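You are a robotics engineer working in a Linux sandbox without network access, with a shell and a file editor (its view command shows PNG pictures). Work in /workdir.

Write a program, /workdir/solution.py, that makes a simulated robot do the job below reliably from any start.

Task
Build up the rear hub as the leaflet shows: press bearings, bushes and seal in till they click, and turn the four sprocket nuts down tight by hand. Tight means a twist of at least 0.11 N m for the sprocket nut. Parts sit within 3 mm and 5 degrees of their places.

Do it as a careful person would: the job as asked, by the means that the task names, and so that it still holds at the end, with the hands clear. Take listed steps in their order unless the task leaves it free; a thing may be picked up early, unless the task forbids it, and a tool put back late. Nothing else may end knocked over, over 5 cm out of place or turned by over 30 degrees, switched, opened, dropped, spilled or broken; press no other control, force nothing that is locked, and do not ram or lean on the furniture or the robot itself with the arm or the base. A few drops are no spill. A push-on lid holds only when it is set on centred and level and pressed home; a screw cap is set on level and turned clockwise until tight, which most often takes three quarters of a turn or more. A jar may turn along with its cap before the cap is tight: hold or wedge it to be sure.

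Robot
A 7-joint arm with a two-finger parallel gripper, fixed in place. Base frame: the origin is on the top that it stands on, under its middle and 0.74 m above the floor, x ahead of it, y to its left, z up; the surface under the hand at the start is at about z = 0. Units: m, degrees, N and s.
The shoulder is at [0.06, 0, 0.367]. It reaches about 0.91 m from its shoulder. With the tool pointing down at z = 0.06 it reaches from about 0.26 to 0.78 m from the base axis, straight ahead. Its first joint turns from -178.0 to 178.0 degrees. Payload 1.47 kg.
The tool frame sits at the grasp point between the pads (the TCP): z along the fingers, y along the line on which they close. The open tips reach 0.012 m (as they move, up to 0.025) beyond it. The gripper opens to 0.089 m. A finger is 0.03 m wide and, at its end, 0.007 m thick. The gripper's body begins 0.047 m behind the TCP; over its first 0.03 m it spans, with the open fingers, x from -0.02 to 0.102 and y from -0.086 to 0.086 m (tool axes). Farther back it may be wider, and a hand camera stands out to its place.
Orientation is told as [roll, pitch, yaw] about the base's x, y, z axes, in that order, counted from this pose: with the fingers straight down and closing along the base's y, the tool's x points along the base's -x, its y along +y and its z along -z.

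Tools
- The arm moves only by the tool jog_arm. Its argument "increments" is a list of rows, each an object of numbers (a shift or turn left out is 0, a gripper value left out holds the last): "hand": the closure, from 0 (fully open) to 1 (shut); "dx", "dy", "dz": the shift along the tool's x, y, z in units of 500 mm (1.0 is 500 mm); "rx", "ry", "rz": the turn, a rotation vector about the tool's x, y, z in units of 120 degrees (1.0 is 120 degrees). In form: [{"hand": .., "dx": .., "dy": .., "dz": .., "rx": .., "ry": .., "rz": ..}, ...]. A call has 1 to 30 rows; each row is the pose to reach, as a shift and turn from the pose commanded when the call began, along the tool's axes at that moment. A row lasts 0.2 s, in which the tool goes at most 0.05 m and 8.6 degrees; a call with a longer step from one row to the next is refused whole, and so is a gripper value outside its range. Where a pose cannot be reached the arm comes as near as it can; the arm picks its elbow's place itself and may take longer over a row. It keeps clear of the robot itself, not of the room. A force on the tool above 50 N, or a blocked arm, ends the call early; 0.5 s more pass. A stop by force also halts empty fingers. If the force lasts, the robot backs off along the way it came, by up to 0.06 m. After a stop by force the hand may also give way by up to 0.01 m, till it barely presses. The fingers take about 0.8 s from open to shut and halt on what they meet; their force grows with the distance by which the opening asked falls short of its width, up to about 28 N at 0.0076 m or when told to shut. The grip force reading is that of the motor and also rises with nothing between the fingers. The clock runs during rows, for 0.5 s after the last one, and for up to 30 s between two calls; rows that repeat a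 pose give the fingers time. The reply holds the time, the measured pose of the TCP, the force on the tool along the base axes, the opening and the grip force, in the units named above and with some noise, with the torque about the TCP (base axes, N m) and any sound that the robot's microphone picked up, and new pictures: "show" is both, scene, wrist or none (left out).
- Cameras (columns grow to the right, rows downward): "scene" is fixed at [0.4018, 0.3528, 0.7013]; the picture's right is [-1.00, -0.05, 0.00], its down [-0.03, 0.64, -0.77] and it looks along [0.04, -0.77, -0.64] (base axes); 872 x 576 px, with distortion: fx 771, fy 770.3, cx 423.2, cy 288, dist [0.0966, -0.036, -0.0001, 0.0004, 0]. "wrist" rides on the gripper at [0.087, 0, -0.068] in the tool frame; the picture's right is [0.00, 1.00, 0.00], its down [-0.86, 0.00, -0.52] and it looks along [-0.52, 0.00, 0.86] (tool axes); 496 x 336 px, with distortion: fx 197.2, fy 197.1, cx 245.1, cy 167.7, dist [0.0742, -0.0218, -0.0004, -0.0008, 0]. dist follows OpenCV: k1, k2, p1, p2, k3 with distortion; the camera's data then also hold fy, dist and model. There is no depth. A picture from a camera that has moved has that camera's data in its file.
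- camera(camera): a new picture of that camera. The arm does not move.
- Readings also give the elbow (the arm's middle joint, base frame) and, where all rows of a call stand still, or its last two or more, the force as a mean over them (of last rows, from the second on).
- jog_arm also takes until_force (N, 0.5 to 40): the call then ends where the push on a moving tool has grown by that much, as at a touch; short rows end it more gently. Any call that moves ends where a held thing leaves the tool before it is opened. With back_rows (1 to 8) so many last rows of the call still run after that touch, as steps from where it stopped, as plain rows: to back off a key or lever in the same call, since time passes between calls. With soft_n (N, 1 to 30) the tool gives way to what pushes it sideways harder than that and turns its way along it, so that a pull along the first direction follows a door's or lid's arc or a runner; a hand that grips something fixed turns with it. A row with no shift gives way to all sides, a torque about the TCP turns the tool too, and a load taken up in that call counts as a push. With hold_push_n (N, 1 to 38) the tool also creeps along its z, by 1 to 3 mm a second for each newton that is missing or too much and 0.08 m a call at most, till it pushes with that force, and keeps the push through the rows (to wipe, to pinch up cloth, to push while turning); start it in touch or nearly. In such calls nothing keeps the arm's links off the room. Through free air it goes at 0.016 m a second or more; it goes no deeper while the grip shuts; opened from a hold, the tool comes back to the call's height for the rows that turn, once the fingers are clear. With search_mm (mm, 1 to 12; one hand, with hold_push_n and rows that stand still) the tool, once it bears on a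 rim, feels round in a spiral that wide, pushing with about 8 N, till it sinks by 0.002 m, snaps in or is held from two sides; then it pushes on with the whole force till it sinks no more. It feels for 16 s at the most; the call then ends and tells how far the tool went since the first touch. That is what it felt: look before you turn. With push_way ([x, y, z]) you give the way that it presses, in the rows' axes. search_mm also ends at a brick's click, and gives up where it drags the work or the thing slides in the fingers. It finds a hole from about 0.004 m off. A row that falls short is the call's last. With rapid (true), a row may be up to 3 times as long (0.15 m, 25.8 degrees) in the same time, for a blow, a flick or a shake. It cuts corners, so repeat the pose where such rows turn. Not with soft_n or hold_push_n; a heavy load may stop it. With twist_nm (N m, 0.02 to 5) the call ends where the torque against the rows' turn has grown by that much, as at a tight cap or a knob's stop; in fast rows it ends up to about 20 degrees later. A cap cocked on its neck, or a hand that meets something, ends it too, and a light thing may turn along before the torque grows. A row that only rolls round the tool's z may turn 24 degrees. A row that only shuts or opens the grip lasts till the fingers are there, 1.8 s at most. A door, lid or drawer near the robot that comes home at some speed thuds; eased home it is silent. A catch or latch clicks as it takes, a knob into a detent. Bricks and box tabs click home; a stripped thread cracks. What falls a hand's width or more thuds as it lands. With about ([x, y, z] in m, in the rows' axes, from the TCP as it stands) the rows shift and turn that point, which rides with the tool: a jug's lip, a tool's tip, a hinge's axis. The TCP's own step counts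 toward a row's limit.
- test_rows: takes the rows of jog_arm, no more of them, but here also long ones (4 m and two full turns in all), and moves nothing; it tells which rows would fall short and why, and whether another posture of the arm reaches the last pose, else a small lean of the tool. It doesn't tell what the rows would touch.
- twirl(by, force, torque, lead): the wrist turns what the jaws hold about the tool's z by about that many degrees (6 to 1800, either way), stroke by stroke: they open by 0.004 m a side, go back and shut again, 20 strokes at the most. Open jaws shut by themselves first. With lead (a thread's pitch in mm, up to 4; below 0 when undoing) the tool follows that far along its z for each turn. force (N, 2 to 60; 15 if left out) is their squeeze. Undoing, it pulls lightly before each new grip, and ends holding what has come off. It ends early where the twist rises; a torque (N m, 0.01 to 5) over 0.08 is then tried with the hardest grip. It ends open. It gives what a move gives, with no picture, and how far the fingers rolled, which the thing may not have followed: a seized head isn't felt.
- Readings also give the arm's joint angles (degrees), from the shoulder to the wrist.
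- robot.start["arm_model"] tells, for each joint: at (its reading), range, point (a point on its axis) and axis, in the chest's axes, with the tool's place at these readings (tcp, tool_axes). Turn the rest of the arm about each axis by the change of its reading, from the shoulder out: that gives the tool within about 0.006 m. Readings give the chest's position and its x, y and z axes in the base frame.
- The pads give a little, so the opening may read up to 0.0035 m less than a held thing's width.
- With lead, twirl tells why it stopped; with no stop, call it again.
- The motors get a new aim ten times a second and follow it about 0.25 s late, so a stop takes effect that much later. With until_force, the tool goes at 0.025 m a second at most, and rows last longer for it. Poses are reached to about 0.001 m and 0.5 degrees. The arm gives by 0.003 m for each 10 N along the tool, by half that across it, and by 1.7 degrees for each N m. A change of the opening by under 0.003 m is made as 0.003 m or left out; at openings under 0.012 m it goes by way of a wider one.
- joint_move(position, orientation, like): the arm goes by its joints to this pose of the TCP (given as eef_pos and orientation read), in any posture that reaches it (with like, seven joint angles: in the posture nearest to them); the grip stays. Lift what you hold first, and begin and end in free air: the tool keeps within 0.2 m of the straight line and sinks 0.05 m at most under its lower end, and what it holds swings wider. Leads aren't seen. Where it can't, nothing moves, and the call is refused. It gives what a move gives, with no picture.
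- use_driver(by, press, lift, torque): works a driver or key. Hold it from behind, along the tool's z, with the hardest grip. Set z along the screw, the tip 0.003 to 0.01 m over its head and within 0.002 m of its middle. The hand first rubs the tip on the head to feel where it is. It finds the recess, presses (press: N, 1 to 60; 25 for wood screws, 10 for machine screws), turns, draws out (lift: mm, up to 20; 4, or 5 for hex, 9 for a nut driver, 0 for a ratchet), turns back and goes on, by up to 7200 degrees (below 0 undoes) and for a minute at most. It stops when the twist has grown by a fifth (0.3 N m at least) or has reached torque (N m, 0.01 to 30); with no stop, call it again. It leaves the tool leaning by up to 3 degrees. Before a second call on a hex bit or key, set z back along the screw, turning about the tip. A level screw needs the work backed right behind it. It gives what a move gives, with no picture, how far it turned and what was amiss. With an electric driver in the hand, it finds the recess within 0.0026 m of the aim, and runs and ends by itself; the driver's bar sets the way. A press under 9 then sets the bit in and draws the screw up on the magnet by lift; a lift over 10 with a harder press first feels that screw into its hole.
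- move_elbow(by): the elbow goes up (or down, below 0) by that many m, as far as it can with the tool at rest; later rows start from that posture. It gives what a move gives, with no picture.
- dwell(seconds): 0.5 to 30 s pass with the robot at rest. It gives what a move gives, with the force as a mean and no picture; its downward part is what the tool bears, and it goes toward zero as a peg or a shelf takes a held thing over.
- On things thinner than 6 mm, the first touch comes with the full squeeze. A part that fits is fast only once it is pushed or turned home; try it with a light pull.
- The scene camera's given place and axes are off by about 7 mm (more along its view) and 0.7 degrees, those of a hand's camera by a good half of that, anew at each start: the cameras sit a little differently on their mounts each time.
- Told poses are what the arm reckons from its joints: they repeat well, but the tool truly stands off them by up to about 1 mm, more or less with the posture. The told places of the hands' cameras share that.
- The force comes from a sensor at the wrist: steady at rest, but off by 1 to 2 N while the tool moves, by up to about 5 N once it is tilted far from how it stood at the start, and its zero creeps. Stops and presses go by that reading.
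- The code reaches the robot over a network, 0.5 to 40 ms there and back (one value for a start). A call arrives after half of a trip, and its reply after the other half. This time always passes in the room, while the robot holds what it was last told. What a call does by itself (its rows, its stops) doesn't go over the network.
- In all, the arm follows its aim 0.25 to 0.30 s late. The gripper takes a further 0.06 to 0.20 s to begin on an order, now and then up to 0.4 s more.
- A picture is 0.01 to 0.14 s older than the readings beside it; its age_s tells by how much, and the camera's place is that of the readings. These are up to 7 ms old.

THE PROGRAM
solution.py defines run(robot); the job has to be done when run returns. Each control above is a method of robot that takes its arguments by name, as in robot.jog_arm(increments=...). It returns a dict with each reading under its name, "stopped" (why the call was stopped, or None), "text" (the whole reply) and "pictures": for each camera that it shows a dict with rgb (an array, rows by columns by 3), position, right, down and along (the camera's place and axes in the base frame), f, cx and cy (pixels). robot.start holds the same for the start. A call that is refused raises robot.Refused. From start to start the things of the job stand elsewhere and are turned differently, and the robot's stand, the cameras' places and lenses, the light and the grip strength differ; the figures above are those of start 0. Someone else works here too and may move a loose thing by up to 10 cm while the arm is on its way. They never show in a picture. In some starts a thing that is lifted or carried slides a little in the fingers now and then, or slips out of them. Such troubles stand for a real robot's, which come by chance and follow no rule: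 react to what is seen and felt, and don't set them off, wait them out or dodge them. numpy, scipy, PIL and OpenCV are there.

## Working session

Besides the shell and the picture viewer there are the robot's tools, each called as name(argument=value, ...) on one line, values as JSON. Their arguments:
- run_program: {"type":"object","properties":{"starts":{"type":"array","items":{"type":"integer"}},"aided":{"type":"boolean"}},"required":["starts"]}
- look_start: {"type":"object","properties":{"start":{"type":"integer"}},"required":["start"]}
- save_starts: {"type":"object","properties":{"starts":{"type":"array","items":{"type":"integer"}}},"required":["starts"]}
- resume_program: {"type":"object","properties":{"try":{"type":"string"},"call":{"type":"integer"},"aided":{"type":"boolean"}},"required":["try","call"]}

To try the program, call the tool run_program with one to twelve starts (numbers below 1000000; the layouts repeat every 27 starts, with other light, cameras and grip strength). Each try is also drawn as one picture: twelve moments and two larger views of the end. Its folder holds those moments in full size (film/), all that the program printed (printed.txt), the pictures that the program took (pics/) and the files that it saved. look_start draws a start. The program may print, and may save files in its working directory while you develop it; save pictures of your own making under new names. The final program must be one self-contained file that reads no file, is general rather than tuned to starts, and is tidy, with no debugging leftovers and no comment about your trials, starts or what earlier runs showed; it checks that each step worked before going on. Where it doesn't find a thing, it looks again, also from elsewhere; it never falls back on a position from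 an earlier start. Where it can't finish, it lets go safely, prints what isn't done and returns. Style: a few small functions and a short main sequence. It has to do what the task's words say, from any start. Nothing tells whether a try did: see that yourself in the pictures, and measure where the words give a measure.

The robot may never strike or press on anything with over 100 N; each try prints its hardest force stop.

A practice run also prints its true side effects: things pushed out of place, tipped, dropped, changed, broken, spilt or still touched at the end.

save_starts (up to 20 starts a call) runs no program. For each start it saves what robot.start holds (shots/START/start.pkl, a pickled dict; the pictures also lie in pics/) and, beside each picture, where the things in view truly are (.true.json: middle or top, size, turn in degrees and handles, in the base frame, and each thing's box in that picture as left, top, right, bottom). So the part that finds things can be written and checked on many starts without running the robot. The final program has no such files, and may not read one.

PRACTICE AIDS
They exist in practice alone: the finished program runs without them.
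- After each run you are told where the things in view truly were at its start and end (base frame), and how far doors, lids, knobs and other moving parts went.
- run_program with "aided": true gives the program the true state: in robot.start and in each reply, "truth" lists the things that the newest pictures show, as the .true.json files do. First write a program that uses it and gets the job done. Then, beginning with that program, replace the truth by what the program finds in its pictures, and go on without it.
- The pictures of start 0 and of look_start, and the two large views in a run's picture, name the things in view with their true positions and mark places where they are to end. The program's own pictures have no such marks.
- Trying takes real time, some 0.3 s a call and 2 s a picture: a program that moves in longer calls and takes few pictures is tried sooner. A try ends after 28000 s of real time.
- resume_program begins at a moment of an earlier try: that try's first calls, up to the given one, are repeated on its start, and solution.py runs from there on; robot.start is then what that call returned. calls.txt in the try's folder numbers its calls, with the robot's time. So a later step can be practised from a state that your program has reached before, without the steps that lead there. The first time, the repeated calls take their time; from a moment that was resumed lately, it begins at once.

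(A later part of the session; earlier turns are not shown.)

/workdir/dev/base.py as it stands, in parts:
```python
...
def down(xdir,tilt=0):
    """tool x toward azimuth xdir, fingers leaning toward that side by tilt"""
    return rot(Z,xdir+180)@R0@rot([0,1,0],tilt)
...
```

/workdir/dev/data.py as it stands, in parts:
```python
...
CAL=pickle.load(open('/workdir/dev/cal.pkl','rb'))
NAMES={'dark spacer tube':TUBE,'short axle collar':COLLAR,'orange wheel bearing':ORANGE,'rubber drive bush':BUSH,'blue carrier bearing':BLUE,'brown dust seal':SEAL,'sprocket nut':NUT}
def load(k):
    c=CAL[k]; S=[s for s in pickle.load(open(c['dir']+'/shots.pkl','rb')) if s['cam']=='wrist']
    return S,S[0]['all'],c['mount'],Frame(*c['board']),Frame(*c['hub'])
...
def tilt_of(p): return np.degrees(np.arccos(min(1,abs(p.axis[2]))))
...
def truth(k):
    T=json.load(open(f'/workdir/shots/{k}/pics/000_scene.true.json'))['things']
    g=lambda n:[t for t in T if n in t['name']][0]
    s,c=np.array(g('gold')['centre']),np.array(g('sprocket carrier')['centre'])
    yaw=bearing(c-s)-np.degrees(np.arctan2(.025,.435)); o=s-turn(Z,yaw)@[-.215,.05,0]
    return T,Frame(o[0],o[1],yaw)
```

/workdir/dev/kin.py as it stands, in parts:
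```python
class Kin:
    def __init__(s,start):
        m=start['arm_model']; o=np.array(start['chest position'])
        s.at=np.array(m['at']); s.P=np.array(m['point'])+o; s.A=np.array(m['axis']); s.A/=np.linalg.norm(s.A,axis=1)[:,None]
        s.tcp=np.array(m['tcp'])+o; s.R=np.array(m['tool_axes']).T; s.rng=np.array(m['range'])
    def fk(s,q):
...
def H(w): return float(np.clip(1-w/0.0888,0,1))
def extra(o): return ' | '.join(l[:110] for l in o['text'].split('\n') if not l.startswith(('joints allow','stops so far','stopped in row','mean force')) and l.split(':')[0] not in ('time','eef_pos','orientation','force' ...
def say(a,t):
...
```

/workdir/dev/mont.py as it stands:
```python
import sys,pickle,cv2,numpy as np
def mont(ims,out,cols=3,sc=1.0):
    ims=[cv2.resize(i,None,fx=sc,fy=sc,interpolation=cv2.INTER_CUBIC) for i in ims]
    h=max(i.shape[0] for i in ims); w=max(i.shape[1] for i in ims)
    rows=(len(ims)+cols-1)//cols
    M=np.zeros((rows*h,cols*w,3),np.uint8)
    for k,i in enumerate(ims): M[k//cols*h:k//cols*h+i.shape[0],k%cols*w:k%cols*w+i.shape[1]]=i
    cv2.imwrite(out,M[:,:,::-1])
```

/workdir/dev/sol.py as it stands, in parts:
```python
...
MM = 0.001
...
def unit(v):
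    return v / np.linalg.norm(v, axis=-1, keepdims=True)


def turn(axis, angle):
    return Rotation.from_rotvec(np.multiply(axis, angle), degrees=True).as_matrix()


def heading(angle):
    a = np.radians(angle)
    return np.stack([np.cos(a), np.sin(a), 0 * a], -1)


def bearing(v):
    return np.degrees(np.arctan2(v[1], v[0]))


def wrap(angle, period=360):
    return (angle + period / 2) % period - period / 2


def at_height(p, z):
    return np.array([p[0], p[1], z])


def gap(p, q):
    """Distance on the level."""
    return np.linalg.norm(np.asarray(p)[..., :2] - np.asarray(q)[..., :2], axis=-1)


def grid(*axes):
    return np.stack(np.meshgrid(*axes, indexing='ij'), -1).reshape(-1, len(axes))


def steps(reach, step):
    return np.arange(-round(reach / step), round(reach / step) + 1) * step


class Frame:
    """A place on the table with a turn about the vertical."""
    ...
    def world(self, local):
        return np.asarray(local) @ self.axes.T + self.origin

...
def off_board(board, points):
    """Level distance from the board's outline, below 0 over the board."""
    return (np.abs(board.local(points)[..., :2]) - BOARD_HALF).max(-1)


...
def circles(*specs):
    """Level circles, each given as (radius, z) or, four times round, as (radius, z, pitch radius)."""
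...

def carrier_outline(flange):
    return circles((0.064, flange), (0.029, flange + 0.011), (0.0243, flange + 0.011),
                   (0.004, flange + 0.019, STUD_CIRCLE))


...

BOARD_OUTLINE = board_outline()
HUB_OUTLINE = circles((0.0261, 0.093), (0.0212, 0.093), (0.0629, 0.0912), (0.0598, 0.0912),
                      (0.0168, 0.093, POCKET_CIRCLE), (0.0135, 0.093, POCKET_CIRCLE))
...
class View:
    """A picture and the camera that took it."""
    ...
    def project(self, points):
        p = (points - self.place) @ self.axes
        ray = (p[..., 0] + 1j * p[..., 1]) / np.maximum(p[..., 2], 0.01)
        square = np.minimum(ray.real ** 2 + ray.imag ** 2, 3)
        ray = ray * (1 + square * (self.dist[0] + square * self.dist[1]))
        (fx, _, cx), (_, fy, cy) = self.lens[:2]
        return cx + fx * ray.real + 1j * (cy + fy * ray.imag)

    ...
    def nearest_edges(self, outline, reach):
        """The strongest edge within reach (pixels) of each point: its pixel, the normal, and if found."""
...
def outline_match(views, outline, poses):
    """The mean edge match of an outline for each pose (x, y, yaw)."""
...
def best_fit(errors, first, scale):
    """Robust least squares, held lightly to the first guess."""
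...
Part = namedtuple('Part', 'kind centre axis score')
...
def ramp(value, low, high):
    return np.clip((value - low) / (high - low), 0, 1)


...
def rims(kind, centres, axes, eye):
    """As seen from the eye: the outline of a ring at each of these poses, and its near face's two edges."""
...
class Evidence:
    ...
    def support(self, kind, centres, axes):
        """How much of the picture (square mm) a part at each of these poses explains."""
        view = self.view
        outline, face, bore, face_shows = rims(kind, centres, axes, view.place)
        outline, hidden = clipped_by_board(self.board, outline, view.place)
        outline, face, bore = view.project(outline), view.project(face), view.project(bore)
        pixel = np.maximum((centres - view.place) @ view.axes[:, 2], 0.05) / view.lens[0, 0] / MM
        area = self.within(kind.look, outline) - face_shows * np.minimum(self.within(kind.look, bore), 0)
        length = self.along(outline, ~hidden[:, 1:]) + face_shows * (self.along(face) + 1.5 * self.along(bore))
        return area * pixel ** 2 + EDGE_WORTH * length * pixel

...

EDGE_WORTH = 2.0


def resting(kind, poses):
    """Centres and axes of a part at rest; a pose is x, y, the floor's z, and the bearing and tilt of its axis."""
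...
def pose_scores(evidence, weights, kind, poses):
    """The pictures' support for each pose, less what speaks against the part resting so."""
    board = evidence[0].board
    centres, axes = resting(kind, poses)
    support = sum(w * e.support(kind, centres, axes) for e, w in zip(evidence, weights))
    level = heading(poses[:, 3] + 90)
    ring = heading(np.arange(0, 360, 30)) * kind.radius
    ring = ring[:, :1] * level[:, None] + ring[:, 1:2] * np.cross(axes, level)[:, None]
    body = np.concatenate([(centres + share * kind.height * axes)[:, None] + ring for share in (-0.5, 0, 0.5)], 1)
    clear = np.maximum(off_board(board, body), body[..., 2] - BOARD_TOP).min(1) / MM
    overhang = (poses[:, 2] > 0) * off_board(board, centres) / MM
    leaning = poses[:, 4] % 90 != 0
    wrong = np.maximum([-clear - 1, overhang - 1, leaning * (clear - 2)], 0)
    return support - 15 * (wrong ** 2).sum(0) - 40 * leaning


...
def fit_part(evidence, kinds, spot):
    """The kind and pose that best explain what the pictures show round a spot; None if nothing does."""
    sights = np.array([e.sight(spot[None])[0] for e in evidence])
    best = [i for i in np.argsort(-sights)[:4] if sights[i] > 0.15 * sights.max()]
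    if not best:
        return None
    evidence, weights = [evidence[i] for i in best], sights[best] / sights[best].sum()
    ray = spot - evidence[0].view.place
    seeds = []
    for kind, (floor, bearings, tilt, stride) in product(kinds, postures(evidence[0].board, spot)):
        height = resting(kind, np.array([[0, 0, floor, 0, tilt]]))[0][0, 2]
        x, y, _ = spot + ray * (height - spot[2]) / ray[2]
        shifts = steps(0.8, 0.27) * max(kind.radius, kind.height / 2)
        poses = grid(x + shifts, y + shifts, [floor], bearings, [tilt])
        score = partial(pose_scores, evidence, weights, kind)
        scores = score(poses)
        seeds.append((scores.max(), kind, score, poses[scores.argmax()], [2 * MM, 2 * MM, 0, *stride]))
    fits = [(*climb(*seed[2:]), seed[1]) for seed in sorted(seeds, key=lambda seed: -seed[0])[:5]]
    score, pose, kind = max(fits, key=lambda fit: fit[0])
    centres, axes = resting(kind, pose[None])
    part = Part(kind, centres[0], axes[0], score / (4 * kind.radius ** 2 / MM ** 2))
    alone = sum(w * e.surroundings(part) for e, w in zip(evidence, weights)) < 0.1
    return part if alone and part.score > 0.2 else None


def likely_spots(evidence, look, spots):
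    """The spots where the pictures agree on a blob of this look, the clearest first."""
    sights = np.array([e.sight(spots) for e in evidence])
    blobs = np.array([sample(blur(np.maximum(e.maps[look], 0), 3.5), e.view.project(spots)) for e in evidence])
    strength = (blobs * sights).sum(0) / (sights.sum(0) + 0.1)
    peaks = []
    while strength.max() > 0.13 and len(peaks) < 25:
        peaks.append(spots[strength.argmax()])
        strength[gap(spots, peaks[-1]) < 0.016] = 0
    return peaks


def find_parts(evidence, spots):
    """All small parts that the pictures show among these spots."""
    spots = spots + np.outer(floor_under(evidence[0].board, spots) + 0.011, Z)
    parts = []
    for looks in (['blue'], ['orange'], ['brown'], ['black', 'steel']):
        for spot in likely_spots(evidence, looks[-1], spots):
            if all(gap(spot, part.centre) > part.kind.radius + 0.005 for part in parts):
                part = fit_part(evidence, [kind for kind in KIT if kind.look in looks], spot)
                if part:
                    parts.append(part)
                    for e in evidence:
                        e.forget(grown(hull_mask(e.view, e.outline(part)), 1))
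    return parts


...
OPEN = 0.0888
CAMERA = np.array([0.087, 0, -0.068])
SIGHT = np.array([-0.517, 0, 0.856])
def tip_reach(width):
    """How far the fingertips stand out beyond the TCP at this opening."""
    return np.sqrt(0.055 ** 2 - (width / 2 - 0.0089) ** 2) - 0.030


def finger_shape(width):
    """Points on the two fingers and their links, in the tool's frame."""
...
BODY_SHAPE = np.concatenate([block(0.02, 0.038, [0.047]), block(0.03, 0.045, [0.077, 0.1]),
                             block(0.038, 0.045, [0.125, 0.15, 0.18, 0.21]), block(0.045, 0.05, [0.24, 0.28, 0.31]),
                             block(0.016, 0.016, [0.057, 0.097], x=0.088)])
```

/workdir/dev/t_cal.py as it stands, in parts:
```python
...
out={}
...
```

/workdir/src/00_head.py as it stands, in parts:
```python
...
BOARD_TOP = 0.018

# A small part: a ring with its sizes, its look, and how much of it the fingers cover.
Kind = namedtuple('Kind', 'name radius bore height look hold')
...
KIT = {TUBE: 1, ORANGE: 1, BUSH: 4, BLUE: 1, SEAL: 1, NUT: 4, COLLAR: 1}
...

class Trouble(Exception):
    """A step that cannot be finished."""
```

View /workdir/v/a.png

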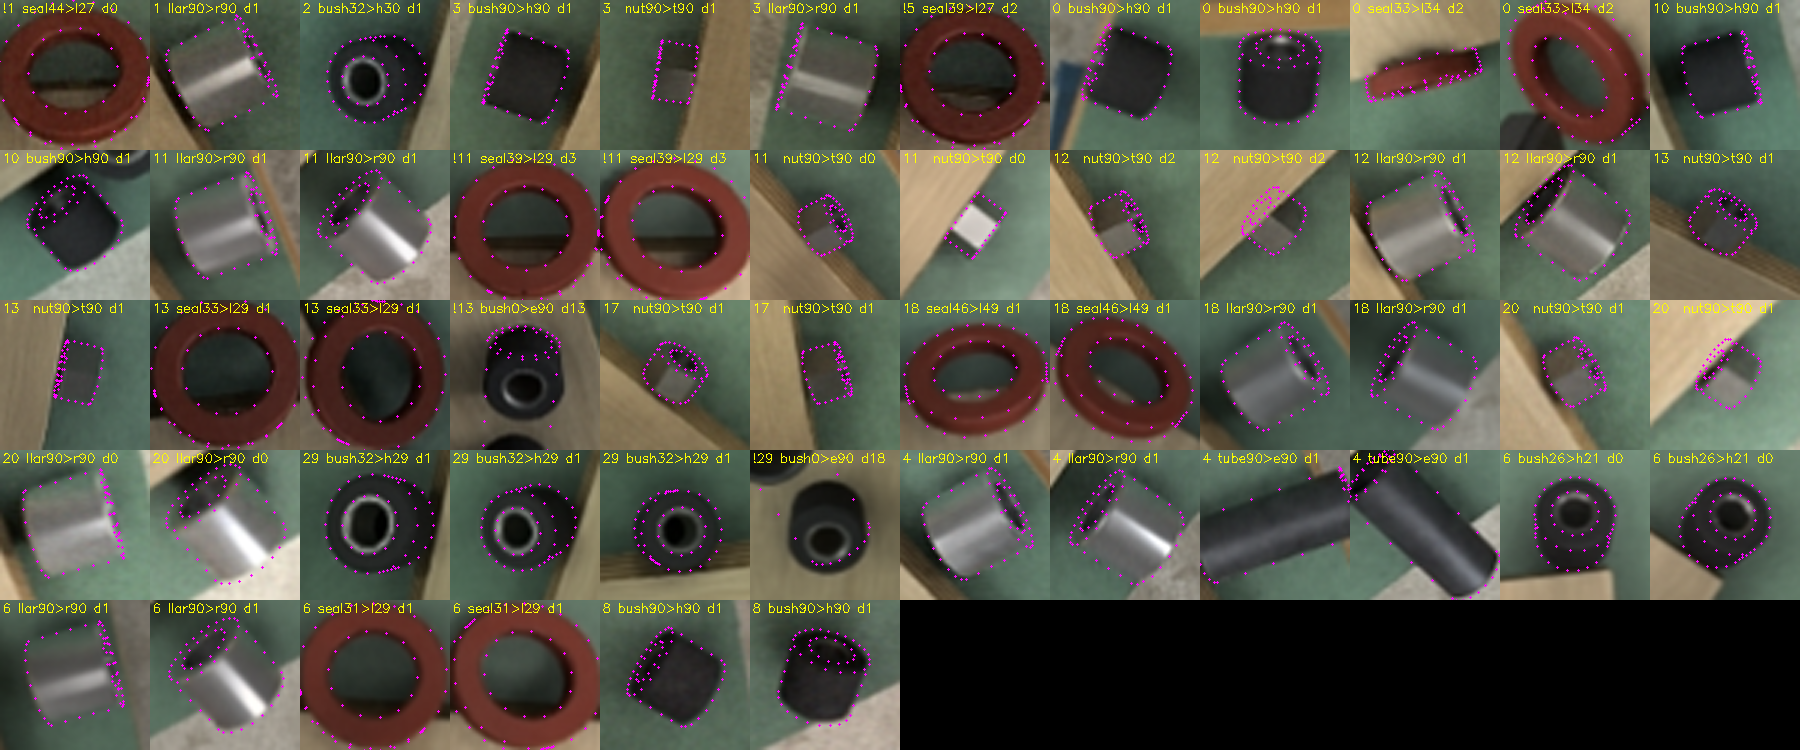

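```bash
cd /workdir/dev; cat > /tmp/a.py <<'E'
import sys; sys.path.insert(0,'/workdir/dev')
from data import *
np.set_printoptions(precision=1,suppress=True,linewidth=200)
def mod(x,n):
    r=[]
    for (ra,z,*p),m in zip(x,n):
        a=np.linspace(0,360,m,endpoint=False); ring=ra*heading(np.stack([a,a+1]))+z*Z
        r+=[ring+p[0]*heading(45+90*i) for i in range(4)] if p else [ring]
    return np.concatenate(r,1)*MM
R=[]
for k in CAL:
    S,T,m,b,hub=load(k); c=[t for t in T if 'sprocket carrier' in t['name']][0]
    V=[View(s,m) for s in S]; V=[v for v in V if abs(v.project(np.array(c['centre']))-(248+140j))<150 and np.linalg.norm(v.place-c['centre'])<.3]
    if len(V)<2: continue
    x=np.r_[np.array(c['centre'][:2])*1e3,c['yaw'],48,64,59,29,24.3,67,4,52]
    M=lambda x: Frame(x[0]*MM,x[1]*MM,x[2]).world(mod([(x[4],x[3]),(x[6],x[5]),(x[7],x[5]),(x[9],x[8],x[10])],(60,40,40,14)))
    for reach in (2.5,2,1.5,1.2):
        seen=[v.nearest_edges(M(x),reach) for v in V]
        x=best_fit(lambda x:np.concatenate([((v.project(M(x)[0])-e)*np.conj(n)).real[f] for v,(e,n,f) in zip(V,seen)]),x,np.ones(len(x)))
    print(k,len(V),x[:2]-np.array(c['centre'][:2])*1e3,x[3:]); R.append(x[3:])
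print(np.median(R,0))
for k in range(27):
    T,b=truth(k); g=lambda n:np.array([t for t in T if n in t['name']][0]['centre'])
    s=g('gold'); d=np.linalg.norm(np.maximum(abs(s[:2]-[0,.05])-[.14,.17],0))
    print(k,'car %.3f hub %.3f spr %.3f plate %.3f'%(*[gap(g(n),[.06,0]) for n in('sprocket carrier','rear hub','gold')],d-.0755),'yaw-rad %d'%wrap(b.yaw-bearing(g('sprocket carrier')-[.06,0,0]),180),end=' | ' if k%2==0 else '\n')
import collections
print(collections.Counter(str(np.round(pickle.load(open(f'/workdir/shots/{k}/start.pkl','rb'))['chest position'],3)) for k in range(40)))
E
python /tmp/a.py
```

```text
0 2 [ 0.5 -1. ] [46.9 64.1 56.8 29.  23.9 67.1  4.  52.1]
11 2 [0.3 0.5] [47.9 63.6 57.7 28.8 23.7 67.8  4.  51.8]
13 2 [ 0.7 -0.5] [48.  63.5 57.8 28.6 23.6 67.8  4.  51.6]
6 2 [ 1.  -0.9] [49.4 62.9 58.6 28.3 23.6 68.7  4.  51.4]
[47.9 63.5 57.7 28.7 23.7 67.8  4.  51.7]
0 car 0.349 hub 0.539 spr 0.741 plate 0.521 yaw-rad 35 | 1 car 0.672 hub 0.451 spr 0.236 plate 0.028 yaw-rad -3
2 car 0.341 hub 0.533 spr 0.741 plate 0.521 yaw-rad 31 | 3 car 0.308 hub 0.514 spr 0.727 plate 0.565 yaw-rad 21
4 car 0.628 hub 0.408 spr 0.194 plate -0.009 yaw-rad -3 | 5 car 0.717 hub 0.497 spr 0.292 plate 0.116 yaw-rad -11
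6 car 0.691 hub 0.471 spr 0.268 plate 0.096 yaw-rad -11 | 7 car 0.678 hub 0.497 spr 0.245 plate 0.026 yaw-rad 0
8 car 0.693 hub 0.474 spr 0.277 plate 0.114 yaw-rad -14 | 9 car 0.678 hub 0.444 spr 0.243 plate 0.034 yaw-rad -3
10 car 0.633 hub 0.405 spr 0.201 plate 0.022 yaw-rad -7 | 11 car 0.676 hub 0.455 spr 0.245 plate -0.053 yaw-rad -7
12 car 0.705 hub 0.464 spr 0.270 plate 0.115 yaw-rad -1 | 13 car 0.625 hub 0.457 spr 0.192 plate -0.028 yaw-rad 0
14 car 0.711 hub 0.470 spr 0.275 plate 0.120 yaw-rad -2 | 15 car 0.677 hub 0.488 spr 0.242 plate 0.039 yaw-rad -4
16 car 0.684 hub 0.525 spr 0.257 plate 0.083 yaw-rad -10 | 17 car 0.678 hub 0.458 spr 0.243 plate 0.034 yaw-rad -3
18 car 0.722 hub 0.501 spr 0.286 plate 0.076 yaw-rad -2 | 19 car 0.691 hub 0.471 spr 0.268 plate 0.096 yaw-rad -11
20 car 0.665 hub 0.432 spr 0.232 plate 0.069 yaw-rad -6 | 21 car 0.300 hub 0.488 spr 0.717 plate 0.552 yaw-rad 23
22 car 0.678 hub 0.436 spr 0.247 plate 0.067 yaw-rad -8 | 23 car 0.649 hub 0.429 spr 0.216 plate 0.053 yaw-rad -7
24 car 0.667 hub 0.480 spr 0.231 plate 0.020 yaw-rad -2 | 25 car 0.683 hub 0.462 spr 0.258 plate -0.051 yaw-rad -11
26 car 0.703 hub 0.534 spr 0.267 plate 0.112 yaw-rad -2 | Counter({'[ 0.  -0.   0.4]': 11, '[-0.  -0.   0.4]': 11, '[0.  0.  0.4]': 10, '[-0.   0.   0.4]': 8})
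```

```bash
cd /workdir/dev; cat > /tmp/a.py <<'E'
import sys; sys.path.insert(0,'/workdir/dev')
from data import *
ims=[]
def draw(v,P,col,im):
    for u in v.project(P): 
        if np.isfinite(u) and abs(u)<2000: cv2.circle(im,(int(u.real),int(u.imag)),1,col,-1)
sq=np.array([[-.14,-.12],[.14,-.12],[.14,.22],[-.14,.22],[-.14,-.12]])
L=np.concatenate([np.linspace(a,b,30) for a,b in zip(sq,sq[1:])])
for k in (11,13,4,25):
    st=pickle.load(open(f'/workdir/shots/{k}/start.pkl','rb')); v=View(st['pictures']['scene']); im=st['pictures']['scene']['rgb'].copy()
    for z in (.06,.1): draw(v,np.c_[L,L[:,0]*0+z],(255,0,0),im)
    ims.append(cv2.resize(im,(496+12,336)))
for k in (11,13,4):
    S,T,m,b,hub=load(k); s=[s for s in S if s['tag']=='survey'][0]; v=View(s,m); im=s['rgb'].copy()
    for z in (.06,.1): draw(v,np.c_[L,L[:,0]*0+z],(255,0,0),im)
    ims.append(im); print([t['centre'] for t in T if 'gold' in t['name']])
mont(ims,'/workdir/v/a.png',4)
E
python /tmp/a.py
```

```text
[[0.162, 0.223, 0.035]]
[[0.17, -0.157, 0.035]]
[[0.206, -0.127, 0.035]]
```

View /workdir/v/a.png

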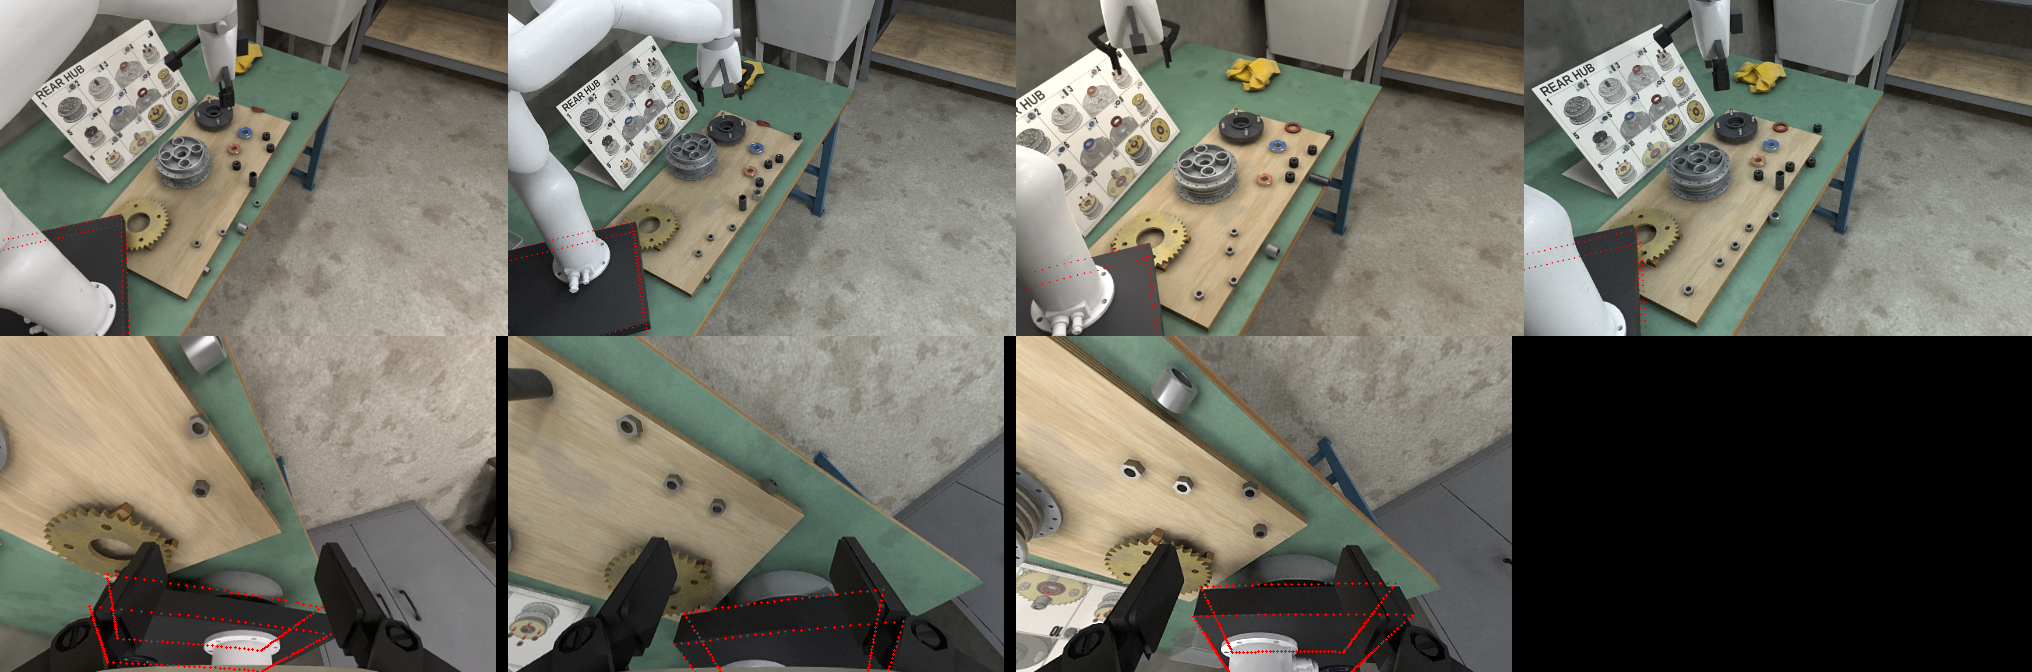

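```bash
cd /workdir/src
python - <<'E'
s=open('00_head.py').read()
a=s.index("# A small part"); b=s.index("class Trouble")
s=s[:a]+'''# A small part is a ring: its sizes, its look, the radii of the edges on its face, and the depth of a good grip.
Kind = namedtuple('Kind', 'name radius bore height look edges hold')
TUBE = Kind('spacer tube', 0.011, 0.0087, 0.050, 'black', (0.0087, 0.011), 0.012)
ORANGE = Kind('orange bearing', 0.020, 0.0086, 0.012, 'orange', (0.0086, 0.0112, 0.0173), 0.0065)
BUSH = Kind('drive bush', 0.0123, 0.0073, 0.020, 'black', (0.0053, 0.0073, 0.0123), 0.010)
BLUE = Kind('blue bearing', 0.0235, 0.010, 0.014, 'blue', (0.010, 0.0127, 0.0203), 0.007)
SEAL = Kind('dust seal', 0.0235, 0.014, 0.008, 'brown', (0.0137, 0.0235), 0.0045)
NUT = Kind('sprocket nut', 0.0092, 0.0051, 0.011, 'steel', (0.0051,), 0.0055)
COLLAR = Kind('axle collar', 0.014, 0.0086, 0.024, 'steel', (0.0086, 0.014), 0.010)
KINDS = TUBE, ORANGE, BUSH, BLUE, SEAL, NUT, COLLAR

POCKET_CIRCLE = 0.043
STUD_CIRCLE = 0.052
CARRIER_RISE = 0.061      # from the board to its place on the hub
HUB_TOP, BOSS_TOP, STUD_TOP = 0.093, 0.120, 0.128


'''+s[b:]+'''class Lost(Trouble):
    """A thing is not where it was, or has left the fingers: worth another try."""


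'''
open('00_head.py','w').write(s)
s=open('10_geometry.py').read()
a=s.index("def carrier_outline"); b=s.index("BOARD_OUTLINE =")
s=s[:a]+s[b:].rstrip()+'''
CARRIER_OUTLINE = circles((0.064, 0.047), (0.029, 0.057), (0.0239, 0.057), (0.004, 0.067, STUD_CIRCLE))
SPROCKET_OUTLINE = circles((0.0297, 0.038), (0.0053, 0.038, STUD_CIRCLE))
MOUNTED_OUTLINE = CARRIER_OUTLINE + CARRIER_RISE * Z
WHEEL_OUTLINE = circles((0.0295, 0.115), (0.0239, 0.119), (0.004, STUD_TOP, STUD_CIRCLE), (0.0053, 0.115, STUD_CIRCLE))


'''
open('10_geometry.py','w').write(s)
s=open('25_parts.py').read()
s=s.replace("for kind in KIT if","for kind in KINDS if").replace("ring = heading(np.arange(0, 360, 30)) * kind.radius","ring = heading(np.arange(0, 360, 15)) * kind.radius")
s=s.replace('''def likely_spots(''','''def centred(part, view):
    """An upright part with its centre set by the edges on its top face."""
    top = part.centre[2] + part.kind.height / 2
    spots = grid(steps(0.002, 0.0002), steps(0.002, 0.0002), [0]) + at_height(part.centre, 0)
    match = outline_match([view], circles(*[(radius, top) for radius in part.kind.edges]), spots)
    return part._replace(centre=at_height(spots[match.argmax()], part.centre[2])) if match.max() > 0.4 else part


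def likely_spots(''').replace("part.score > 0.2 else","part.score > 0.24 else")
s=s.replace("\n\nEDGE_WORTH = 2.0\n","").replace("EDGE_WORTH * length","2 * length")
open('25_parts.py','w').write(s)
E
cat > 30_bench.py <<'E'
# ---------------------------------------------------------------- what stands where

Drum = namedtuple('Drum', 'centre axis radius height')

STAND_LOW, STAND_HIGH = np.array([-0.14, -0.12, 0.06]), np.array([0.14, 0.22, 0.10])
SHOULDER = np.array([0.06, 0, 0])


def drum(centre, radius, low, high):
    return Drum(at_height(centre, (low + high) / 2), Z, radius, high - low)


def drum_of(part):
    return Drum(part.centre, part.axis, part.kind.radius, part.kind.height)


def drum_points(d):
    """Points on a drum's two rims."""
    across = unit(np.cross(d.axis, [0.6, 0.8, 0.1]))
    ring = d.radius * heading(np.arange(0, 360, 12))[:, :2] @ [across, np.cross(d.axis, across)]
    return np.concatenate([d.centre + end * d.height * d.axis + ring for end in (-0.5, 0.5)])


def outward(point):
    """The bearing of a point from the arm's first joint."""
    return bearing(point - SHOULDER)


class Bench:
    """The board, the hub and the loose parts, as last seen."""

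    def __init__(self, board):
        self.board, self.parts = board, []
        self.hub, self.outline, self.top = Frame(*board.world([0, 0.07, 0])[:2], board.yaw), HUB_OUTLINE, 0.096
        self.carrier = Frame(*board.world([0.22, 0.075, 0])[:2], board.yaw)
        self.sprocket = Frame(*board.world([-0.215, 0.05, 0])[:2], board.yaw)
        self.battens = self.sprocket

    def large_things(self, but=None):
        things = ((self.hub, 0.079, self.top), (self.carrier, 0.065, 0.068), (self.sprocket, 0.077, 0.039))
        return ([drum(frame.origin, radius, 0, top) for frame, radius, top in things if frame and frame is not but]
                + [drum(self.battens.origin, 0.082, 0, 0.032), drum(0 * Z, 0.115, 0, 0.06),
                   drum(SHOULDER, 0.075, 0.1, 0.45)])

    def forget(self, part):
        self.parts = [other for other in self.parts if other is not part]

    def clearance(self, points, but=None):
        """The distance from each point to the nearest thing, leaving one out."""
        drums = self.large_things(but) + [drum_of(part) for part in self.parts if part is not but]
        centres, axes, radii, heights = (np.array(column) for column in zip(*drums))
        offsets = points[:, None] - centres
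        along = np.einsum('pdi,di->pd', offsets, axes)
        across = np.sqrt(np.maximum(np.einsum('pdi,pdi->pd', offsets, offsets) - along ** 2, 0))
        u, v, z = self.board.local(points).T
        return np.min([np.maximum(across - radii, np.abs(along) - heights / 2).min(1), z,
                       np.maximum(off_board(self.board, points), z - BOARD_TOP),
                       np.maximum(STAND_LOW - points, points - STAND_HIGH).max(1),
                       np.max([0.87 * (0.175 + 0.55 * z - v), z - 0.3, np.abs(u) - 0.27], 0)], 0)

    def free_spots(self, but):
        """Spots on the board within easy reach, the roomiest first."""
        spots = self.board.world(grid(steps(0.27, 0.015), steps(0.045, 0.015) - 0.06, [BOARD_TOP]))
        room = np.min([gap(spots, d.centre) - d.radius - 0.5 * d.height for d in
                       self.large_things() + [drum_of(part) for part in self.parts if part is not but]], 0)
        return spots[np.argsort(np.maximum(np.abs(gap(spots, SHOULDER) - 0.48), 0.1) - np.minimum(room, 0.05)
                                + 0.1 * np.abs(self.board.local(spots)[:, 1] + 0.07))]


E
cat > 35_arm.py <<'E'
# ---------------------------------------------------------------- the arm

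DOWN = np.diag([-1.0, 1.0, -1.0])


class Pose(namedtuple('Pose', 'p R')):
    """The TCP's place and the tool's axes."""

    def shifted(self, shift):
        return Pose(self.p + shift, self.R)

    def back(self, distance):
        return self.shifted(-distance * self.R[:, 2])

    def world(self, points):
        return points @ self.R.T + self.p

    def local(self, points):
        return (points - self.p) @ self.R


def tool_axes(facing, tilt=0):
    """The camera's side points to this bearing, and the fingers lean that way from straight down."""
    return turn(Z, facing + 180) @ DOWN @ turn(Y, tilt)


class Arm:
    """The robot's controls in terms of poses in the base frame."""

    def __init__(self, robot, bench):
        self.robot, self.bench, self.load = robot, bench, None
        model, chest = robot.start['arm_model'], np.array(robot.start['chest position'])
        self.home, self.limits = np.array(model['at']), np.array(model['range'])
        self.pivots, self.axles = np.array(model['point']) + chest, unit(np.array(model['axis']))
        self.tool = Pose(np.array(model['tcp']) + chest, np.array(model['tool_axes']).T)
        self.note(robot.start)

    def note(self, reply):
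        self.reply, self.width, self.joints = reply, reply['width'], np.array(reply['joint angles'])
        self.pose = Pose(np.array(reply['eef_pos']),
                         Rotation.from_euler('xyz', reply['orientation'], degrees=True).as_matrix() @ DOWN)
        return reply

    @property
    def tips(self):
        """The height of the fingertips when they point straight down."""
        return self.pose.p[2] - tip_reach(self.width)

    def forward(self, joints):
        """The tool's pose, and a point on each joint's axis and its direction."""
        whole, shift, pivots, axles = np.eye(3), np.zeros(3), [], []
        for pivot, axle, spin in zip(self.pivots, self.axles, turn(self.axles, (joints - self.home)[:, None])):
            pivots.append(whole @ pivot + shift)
            axles.append(whole @ axle)
            shift, whole = shift + whole @ (pivot - spin @ pivot), whole @ spin
        return Pose(whole @ self.tool.p + shift, whole @ self.tool.R), np.array(pivots), np.array(axles)

    def solve(self, pose):
        """Joint angles in an easy posture for this pose, or None."""
        ahead = outward(pose.back(0.15).p)
        joints = np.array([ahead, 20, 0, 115, 0, 45, wrap(ahead - bearing(pose.R[:, 1]) - 90)])
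        ease = np.array([1, 1, 0.3, 1, 0.8, 1, 1])
        for _ in range(30):
            now, pivots, axles = self.forward(joints)
            error = np.r_[pose.p - now.p, 0.3 * Rotation.from_matrix(pose.R @ now.R.T).as_rotvec()]
            if error @ error < 1e-7:
                easy = 30 < joints[3] < 167 and np.all(np.abs(joints[[2, 4, 6]]) < [45, 115, 165])
                return joints if easy else None
            slopes = np.r_[np.cross(axles, now.p - pivots).T, 0.3 * axles.T] * ease
            step = slopes.T @ np.linalg.solve(slopes @ slopes.T + (1e-5 + 0.1 * error @ error) * np.eye(6), error)
            joints = np.clip(joints + np.degrees(ease * step), *(self.limits + [3, -3]).T)
        return None

    def room(self, joints, hand, but=None):
        """The least clearance of the forearm, the gripper's body and these points of the hand."""
        pose, pivots, _ = self.forward(joints)
        forearm = np.r_[np.linspace(pivots[3], pivots[5], 6), np.linspace(pivots[5], pose.back(0.27).p, 3)]
        points = np.concatenate([forearm, pose.world(BODY_SHAPE), pose.world(hand)])
        margins = np.repeat([0.055, 0.004, 0], [len(forearm), len(BODY_SHAPE), len(hand)])
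        return (self.bench.clearance(points, but) - margins).min()

    def hand(self):
        return np.concatenate([*finger_shape(self.width), *([] if self.load is None else [self.load])])

    def fits(self, pose, hand, margin, but=None):
        """Whether the arm reaches this pose with so much room."""
        if self.bench.clearance(pose.world(hand), but).min() < margin:
            return False
        joints = self.solve(pose)
        return joints is not None and self.room(joints, hand, but) >= margin - 0.001

    def raised(self, pose, height):
        """A reachable pose over this one, at least so high."""
        inward = heading(outward(pose.p)) * np.sign(0.45 - gap(pose.p, SHOULDER))
        above = (pose.shifted(max(height - pose.p[2], 0) * Z + pull * inward) for pull in np.arange(0, 0.13, 0.02))
        return next((p for p in above if self.solve(p) is not None), None)

    def is_clear(self, route):
        hand = self.hand()
        for start, end in zip(route, route[1:]):
            count = int(np.abs(end - start).max() / 3) + 6
            rooms = [self.room(joints, hand) for joints in np.linspace(start, end, count)]
            if min(rooms) < min(0.02, rooms[0] - 0.002, rooms[-1] - 0.002):
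                return False
        return True

    def travel(self, goal):
        """Goes to a pose by the joints, as high on the way as it takes to pass everything."""
        for height in (0, 0.12, 0.16, 0.2, 0.25, 0.32):
            stops = [self.raised(end, height) for end in (self.pose, goal) if end.p[2] < height - 0.01] + [goal]
            route = [None if stop is None else self.solve(stop) for stop in stops]
            if all(joints is not None for joints in route) and self.is_clear([self.joints] + route):
                try:
                    for stop, joints in zip(stops, route):
                        self.swing(stop, joints)
                    return
                except self.robot.Refused as refusal:
                    log('refused', refusal, stop.p, joints)  # DEBUG
                    continue
        raise Lost('there is no clear way for the arm')

    def swing(self, pose, joints):
        angles = Rotation.from_matrix(pose.R @ DOWN).as_euler('xyz', degrees=True)
        self.note(self.robot.joint_move(position=pose.p.tolist(), orientation=angles.tolist(), like=joints.tolist()))
        if np.abs(self.joints - joints).max() > 8 or self.reply['stopped']: log('posture', joints, self.joints, self.reply['stopped'])  # DEBUG
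        self.check_load()
        if np.linalg.norm(self.pose.p - pose.p) > 0.02:
            raise Lost('the arm was stopped on its way')

    def move(self, pose, step=0.025, **options):
        """Goes straight to a nearby pose; tells how far short of it the tool stopped."""
        shift = self.pose.local(pose.p)
        spin = Rotation.from_matrix(self.pose.R.T @ pose.R).as_rotvec(degrees=True)
        count = int(min(30, 1 + max(np.linalg.norm(shift) / step, np.linalg.norm(spin) / 8)))
        rows = [dict(zip(('dx', 'dy', 'dz', 'rx', 'ry', 'rz'), (np.r_[shift / 0.5, spin / 120] * share).tolist()))
                for share in np.arange(1, count + 1) / count]
        self.note(self.robot.jog_arm(increments=rows, **options))
        if self.reply['stopped'] and not options: log('stopped', self.reply['stopped'])  # DEBUG
        self.check_load()
        return np.linalg.norm(pose.p - self.pose.p)

    def feel(self, pose, force):
        """Goes gently toward a pose till the tool meets this force."""
        return self.move(pose, step=0.005, until_force=force)

    def search(self, force, reach):
        """Feels round for the hole under what is held, and pushes it in."""
        self.note(self.robot.jog_arm(increments=[{}] * 2, hold_push_n=force, search_mm=reach / MM,
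                                     push_way=(-self.pose.R[2]).tolist()))
        self.check_load()

    def grip(self, width):
        self.load = None
        self.note(self.robot.jog_arm(increments=[{'hand': float(np.clip(1 - width / OPEN, 0, 1))}] * 2))

    def hold(self, points):
        """Notes that the fingers now carry the thing that these points lie on."""
        self.load, self.held_width = self.pose.local(points), self.width

    def check_load(self):
        if self.load is not None and (self.width < 0.6 * self.held_width or self.reply['finger_force'] < 0.7):
            log('lost load', self.width, self.reply['finger_force'], self.pose.p, self.reply['text'][-300:])  # DEBUG
            self.load = None
            raise Lost('the part slipped out of the fingers')

    def lift(self, height):
        """Lifts what is held straight up, after sliding it out from under the robot's stand if need be."""
        hand, start = self.hand(), self.pose.shifted(0.009 * Z)
        slides = [0 * Z] + [far * heading(way) for far in (0.02, 0.04, 0.06, 0.08, 0.1) for way in range(0, 360, 20)]
        floor = min(0.004, self.bench.clearance(start.world(hand)).min() - 0.001)

        def is_free(slide):
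            path = np.r_[np.linspace(0 * Z, slide, 5), np.linspace(slide, slide + height * Z, 8)]
            return all(self.bench.clearance(start.world(hand) + shift).min() > floor for shift in path)

        slide = next(filter(is_free, slides), 0 * Z)
        if slide.any():
            self.move(start)
            self.move(start.shifted(slide), step=0.012)
        self.move(self.raised(start.shifted(slide), start.p[2] + height) or start.shifted(slide + height * Z), step=0.012)


E
cat > 40_plan.py <<'E'
# ---------------------------------------------------------------- choosing grasps

# A grasp, the opening before it, and the tilt at which to stand the part down (None: it can go straight in).
Grasp = namedtuple('Grasp', 'pose width opening set_tilt')
TILTS = np.arange(-35, 56, 5)
HOVER = 0.06


def fingers(grasp):
    return np.concatenate([*finger_shape(grasp.width), *finger_shape(grasp.opening)])


def first_that_fits(arm, grasps, thing, hover=HOVER):
    """The first grasp that the arm can come to; roomy ones are preferred to the next few."""
    reach = {}

    def can_reach(pose):
        key = tuple(pose.R.round(2).flat) + tuple((pose.p / 0.01).round())
        if key not in reach:
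            reach[key] = arm.solve(pose) is not None and arm.solve(pose.back(hover)) is not None
        return reach[key]

    found = []
    for cost, grasp in sorted(grasps, key=lambda entry: entry[0]):
        if found and cost > min(total for total, _ in found):
            break
        hand = fingers(grasp)
        points = grasp.pose.world(hand)
        room = arm.bench.clearance(points, thing).min()
        if room > 0.0015 and can_reach(grasp.pose) and arm.fits(grasp.pose, hand, 0.0015, thing):
            aside = arm.bench.clearance(points + 0.004 * Z, thing).min()
            found.append((cost + 1.5 * ramp(aside, 0.005, 0.0015), grasp))
    if not found:
        raise Lost('the fingers cannot get at the part')
    return min(found, key=lambda entry: entry[0])[1]


def covered_length(line, behind_tip, aside):
    """How much of a line of contact (tool frame) lies well on the pads when its middle is placed so."""
    across_tip, across_side = np.abs(unit(line)[[0, 2]])
    share = np.linspace(-0.475, 0.475, 20)
    x, back = aside + share * line[0], behind_tip - share * line[2]
    on_pad = (np.abs(x) < 0.015 - 0.003 * across_side) & (back > 0.0025 * across_tip) & (back < 0.028)
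    return on_pad.mean() * np.linalg.norm(line)


def set_down_cost(part, axis, centre, width):
    """The best tilt of the tool to stand a held part down at (its axis and centre in the tool frame), and its cost."""
    kind, angles = part.kind, np.radians(TILTS)
    up = np.c_[np.sin(angles), 0 * angles, -np.cos(angles)]
    lean = np.arccos(np.abs(up @ axis).clip(0, 1))
    bottom = up @ centre - kind.radius * np.sin(lean) - kind.height / 2 * np.cos(lean)
    drop = np.maximum(bottom + 0.015 * np.abs(up[:, 0]) - tip_reach(width) * up[:, 2] + MM, 0)
    lean = np.degrees(lean)
    stands = lean < 0.6 * np.degrees(np.arctan2(kind.radius, kind.height / 2))
    cost = np.where(stands, (lean / 15) ** 2, 9 + (90 - lean) / 3) + drop / 0.002 + np.abs(TILTS - 5) / 50
    return TILTS[cost.argmin()], cost.min()


def small_part_grasps(part):
    """Grasps with their costs: the upright ones that suit the hub come first."""
    kind, ahead = part.kind, outward(part.centre)
    upright = part.axis[2] > 0.999
    if upright:
        facings, tilts = ahead + steps(150, 15), [0, 10, 20, 30, 40, 50, -15, -30]
    else:
        facings, tilts = bearing(part.axis) + np.arange(0, 360, 180 if part.axis[2] > 0.01 else 90), TILTS
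    for facing, tilt in product(facings, tilts):
        axes = tool_axes(facing, tilt)
        axis = part.axis @ axes
        by_faces = abs(axis[1]) > 0.7
        width, line = (kind.height, 2 * kind.radius * Z) if by_faces else (2 * kind.radius, kind.height * axis)
        effort = abs(wrap(facing - ahead)) / 150 + abs(tilt) / 50
        nominal = kind.hold - kind.height / 2
        holds = product(steps(0.012, 0.003), np.r_[nominal, steps(0.009, 0.003) + 0.003])
        for aside, depth in holds:
            length = covered_length(line, depth, aside)
            if length < min(0.45 * kind.height, 0.008):
                continue
            centre = np.array([aside, 0, tip_reach(width) - depth])
            if upright and tilt == 0 and aside == 0 and depth == nominal:
                set_tilt, cost = None, 0
            else:
                set_tilt, cost = set_down_cost(part, axis, centre, width)
                cost += 4 + abs(aside) / 0.012 + 3 * ramp(length, min(kind.height, 0.014), 0)
            pose = Pose(part.centre - axes @ centre, axes)
            yield cost + effort, Grasp(pose, width, width + 0.013, set_tilt)
            yield cost + effort + 1, Grasp(pose, width, width + 0.007, set_tilt)


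def carrier_grasps(frame):
    """By the boss, closing between the studs; the tool leans out where it is far."""
    for quarter, skew, tilt in product(range(4), (0, -12, 12), (0, 6, 12, 18, 24)):
        facing = frame.yaw + 90 * quarter + skew
        axes, aside = tool_axes(facing, tilt), -0.006 * ramp(tilt, 0, 18)
        corner = 0.0497 + (0.015 + aside) * np.sin(np.radians(tilt))
        pose = Pose(at_height(frame.origin, corner) - axes @ [aside, 0, tip_reach(0.058)], axes)
        cost = tilt / 6 + abs(skew) / 12 + abs(wrap(facing - outward(frame.origin))) / 90
        yield cost, Grasp(pose, 0.058, 0.07, None)


def sprocket_grasps(frame):
    """By the wall, with one finger in the hole."""
    for side, way in product(range(0, 360, 15), (-90, 90)):
        p = frame.world(0.0505 * heading(side) + (0.0325 + tip_reach(0.05)) * Z)
        facing = frame.yaw + side + way
        cost = 20 * abs(gap(p, SHOULDER) - 0.45) + abs(wrap(side, 90)) / 45 + abs(wrap(facing - outward(p))) / 200
        yield cost, Grasp(Pose(p, tool_axes(facing)), 0.05, 0.062, None)


def viewpoints(target, side, distance):
    """Poses from which the wrist camera shows a target, those that see it from this side first."""
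    options = []
    for swing, tilt in product(steps(150, 30), range(-30, 61, 10)):
        axes = tool_axes(outward(target) + swing, tilt)
        for up, right in product((0, 12, 24), (0, -20, 20)):
            ray = axes @ unit(turn(Y, up) @ SIGHT + np.tan(np.radians(right)) * Y)
            miss = np.degrees(np.arccos(np.clip(-ray @ unit(side), -1, 1)))
            cost = miss + abs(swing) / 10 + abs(up - 6) / 3 + abs(right) / 3 + abs(tilt - 10) / 10
            options.append((cost, Pose(target - distance * ray - axes @ CAMERA, axes)))
    return [pose for _, pose in sorted(options, key=lambda option: option[0])]


E
cat > 05_debug.py <<'E'
np.set_printoptions(precision=4, suppress=True, linewidth=200)  # DEBUG
CLOCK = [None]  # DEBUG
def log(*words): print('%6.1f' % (CLOCK[0].reply['time'] if CLOCK[0] else 0), *[round(float(w), 4) if isinstance(w, float) else w for w in words])  # DEBUG
def brief(part): return part and '%s %s tilt %.0f to %.0f score %.2f' % (part.kind.name, part.centre, np.degrees(np.arccos(min(1, abs(part.axis[2])))), bearing(part.axis), part.score)  # DEBUG
def said(reply): return ' | '.join(l[:150] for l in reply['text'].split('\n') if not l.startswith(('joints allow', 'stops so far', 'mean force')) and l.split(':')[0] not in ('time', 'eef_pos', 'orientation', 'width', 'finger_force', 'joint angles', 'elbow', 'chest position', 'chest axes'))  # DEBUG
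E
cd ../dev; ./build.sh; cat > t_plan.py <<'E'
from data import *
class Rob:
    def __init__(s,k): s.start=pickle.load(open(f'/workdir/shots/{k}/start.pkl','rb'))
def world(k):
    T,b=truth(k); B=Bench(b); g=lambda n:[t for t in T if n in t['name']][0]
    F=lambda t:Frame(*t['centre'][:2],t['yaw']); B.hub,B.carrier,B.sprocket=F(g('rear hub')),F(g('sprocket carrier')),F(g('gold'))
    for t in T:
        K=NAMES.get(t['name'])
        if not K: continue
        c=np.array(t['centre']); l=b.local(c); tt=min(t['tilt'],180-t['tilt'])
        n=b.axes@(X*np.sign(l[0]) if abs(l[0])-.32>abs(l[1])-.16 else Y*np.sign(l[1])); az=bearing(n)
        if tt==90 and k in(5,): az+=90
        ax=heading(az)*np.sin(np.radians(tt))+Z*np.cos(np.radians(tt))
        B.parts.append(Part(K,c,ax,1))
    return B,Arm(Rob(k),B)
if __name__=='__main__':
  for k in ([int(a) for a in sys.argv[1:]] or range(27)):
    B,A=world(k); r=[]
    def show(g): return 'f%d t%d'%(wrap(bearing(g.pose.R[:,1])+90-outward(g.pose.p)),np.degrees(np.arcsin(g.pose.R[2,0])))
    for K in (TUBE,ORANGE,BUSH,'c',BLUE,SEAL,'s',NUT,COLLAR):
        if K in('c','s'):
            f=B.carrier if K=='c' else B.sprocket
            try: g=first_that_fits(A,(carrier_grasps if K=='c' else sprocket_grasps)(f),f,0.035); r.append(K+' '+show(g))
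            except Lost: r.append('NO '+K)
            if K=='c': B.carrier=None; B.top=.137
            else: B.sprocket=None
            continue
        for p in [p for p in B.parts if p.kind==K]:
            t=time.time()
            try:
                g=first_that_fits(A,small_part_grasps(p),p); c=g.pose.local(p.centre)
                if g.set_tilt is not None:
                    lean=np.degrees(np.arccos(abs((tool_axes(0,g.set_tilt)@(p.axis@g.pose.R))[2])))
                    r.append('%s%d %s x%d d%d o%d>%d lean%d (%.0fs)'%(K.name.split()[-1],tilt_of(p),show(g),round(c[0]*1e3),round((tip_reach(g.width)-c[2])*1e3),round((g.opening-g.width)*1e3),g.set_tilt,lean,time.time()-t))
            except Lost: r.append('NO %s%d (%.0fs)'%(K.name,tilt_of(p),time.time()-t))
            B.forget(p)
    print(k,'; '.join(r),flush=True)
E
sed -i 's/list(KIT)/KINDS/; s/in KIT/in KINDS/' t_*.py; time python t_plan.py
```

```text
0 bush90 f72 t-24 x-3 d3 o13>55 lean9 (0s); bush0 f0 t-14 x0 d3 o13>-15 lean0 (1s); c f35 t0; seal32 f22 t-19 x9 d9 o13>-35 lean18 (1s); NO s; nut0 f0 t19 x-12 d3 o13>20 lean0 (3s); collar0 f89 t0 x-9 d3 o13>0 lean0 (2s)
1 bush0 f0 t39 x-9 d6 o13>40 lean0 (4s); c f-3 t0; seal44 f2 t19 x-12 d6 o13>55 lean9 (1s); NO s; nut0 f0 t-14 x9 d3 o13>-15 lean0 (1s); nut0 f0 t0 x-9 d3 o13>0 lean0 (1s); collar90 f-62 t-35 x0 d3 o13>45 lean9 (0s)
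2 bush32 f75 t-5 x-6 d6 o13>25 lean1 (0s); bush90 f-4 t-25 x-3 d3 o13>55 lean9 (0s); c f31 t0; NO dust seal0 (10s); NO s; nut0 f0 t20 x-12 d3 o13>20 lean0 (3s); nut0 f0 t9 x-9 d3 o13>10 lean0 (1s)
3 bush90 f69 t-25 x-3 d3 o13>55 lean9 (0s); bush0 f0 t-14 x0 d3 o13>-15 lean0 (1s); c f21 t0; seal0 f0 t-14 x9 d1 o13>-15 lean0 (3s); NO s; nut0 f0 t9 x0 d0 o13>10 lean0 (1s); nut90 f78 t-5 x-12 d3 o13>55 lean29 (1s); collar90 f75 t-35 x0 d3 o13>45 lean9 (0s)
4 tube90 f-66 t-25 x0 d3 o13>55 lean9 (0s); bush0 f14 t20 x-9 d6 o13>20 lean0 (2s); c f-3 t0; NO s; nut0 f0 t-29 x12 d3 o13>-30 lean0 (4s); nut0 f120 t9 x0 d3 o13>5 lean4 (1s); collar90 f-51 t-35 x0 d3 o13>45 lean10 (0s)
5 bush90 f5 t34 x-3 d3 o13>5 lean89 (2s); c f-11 t0; seal39 f-4 t30 x-12 d3 o13>55 lean13 (1s); NO s; nut0 f120 t9 x0 d3 o13>5 lean4 (1s); nut0 f-29 t0 x-6 d3 o13>0 lean0 (1s)
6 bush25 f6 t25 x-6 d6 o13>45 lean5 (1s); c f-11 t0; seal30 f-3 t25 x-9 d6 o13>40 lean15 (1s); NO s; nut0 f0 t-29 x12 d3 o13>-30 lean0 (4s); nut0 f0 t0 x-9 d3 o13>0 lean0 (1s); nut0 f-73 t0 x-9 d3 o13>0 lean0 (2s); nut0 f-73 t0 x-9 d3 o13>0 lean0 (1s); collar90 f-76 t-35 x0 d3 o13>45 lean9 (0s)/workdir/dev/t_plan.py:33: RuntimeWarning: invalid value encountered in arccos
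  lean=np.degrees(np.arccos(abs((tool_axes(0,g.set_tilt)@(p.axis@g.pose.R))[2])))
Traceback (most recent call last):
  File "/workdir/dev/t_plan.py", line 34, in <module>
    r.append('%s%d %s x%d d%d o%d>%d lean%d (%.0fs)'%(K.name.split()[-1],tilt_of(p),show(g),round(c[0]*1e3),round((tip_reach(g.width)-c[2])*1e3),round((g.opening-g.width)*1e3),g.set_tilt,lean,time.time()-t))
             ~~~~~~~~~~~~~~~~~~~~~~~~~~~~~~~~~~~~~~~^~~~~~~~~~~~~~~~~~~~~~~~~~~~~~~~~~~~~~~~~~~~~~~~~~~~~~~~~~~~~~~~~~~~~~~~~~~~~~~~~~~~~~~~~~~~~~~~~~~~~~~~~~~~~~~~~~~~~~~~~~~~~~~~~~~~~~~~~~~~~~~~~~~~~~~~~~
ValueError: cannot convert float NaN to integer

real	1m48.144s
user	1m47.171s
sys	0m0.156s
```

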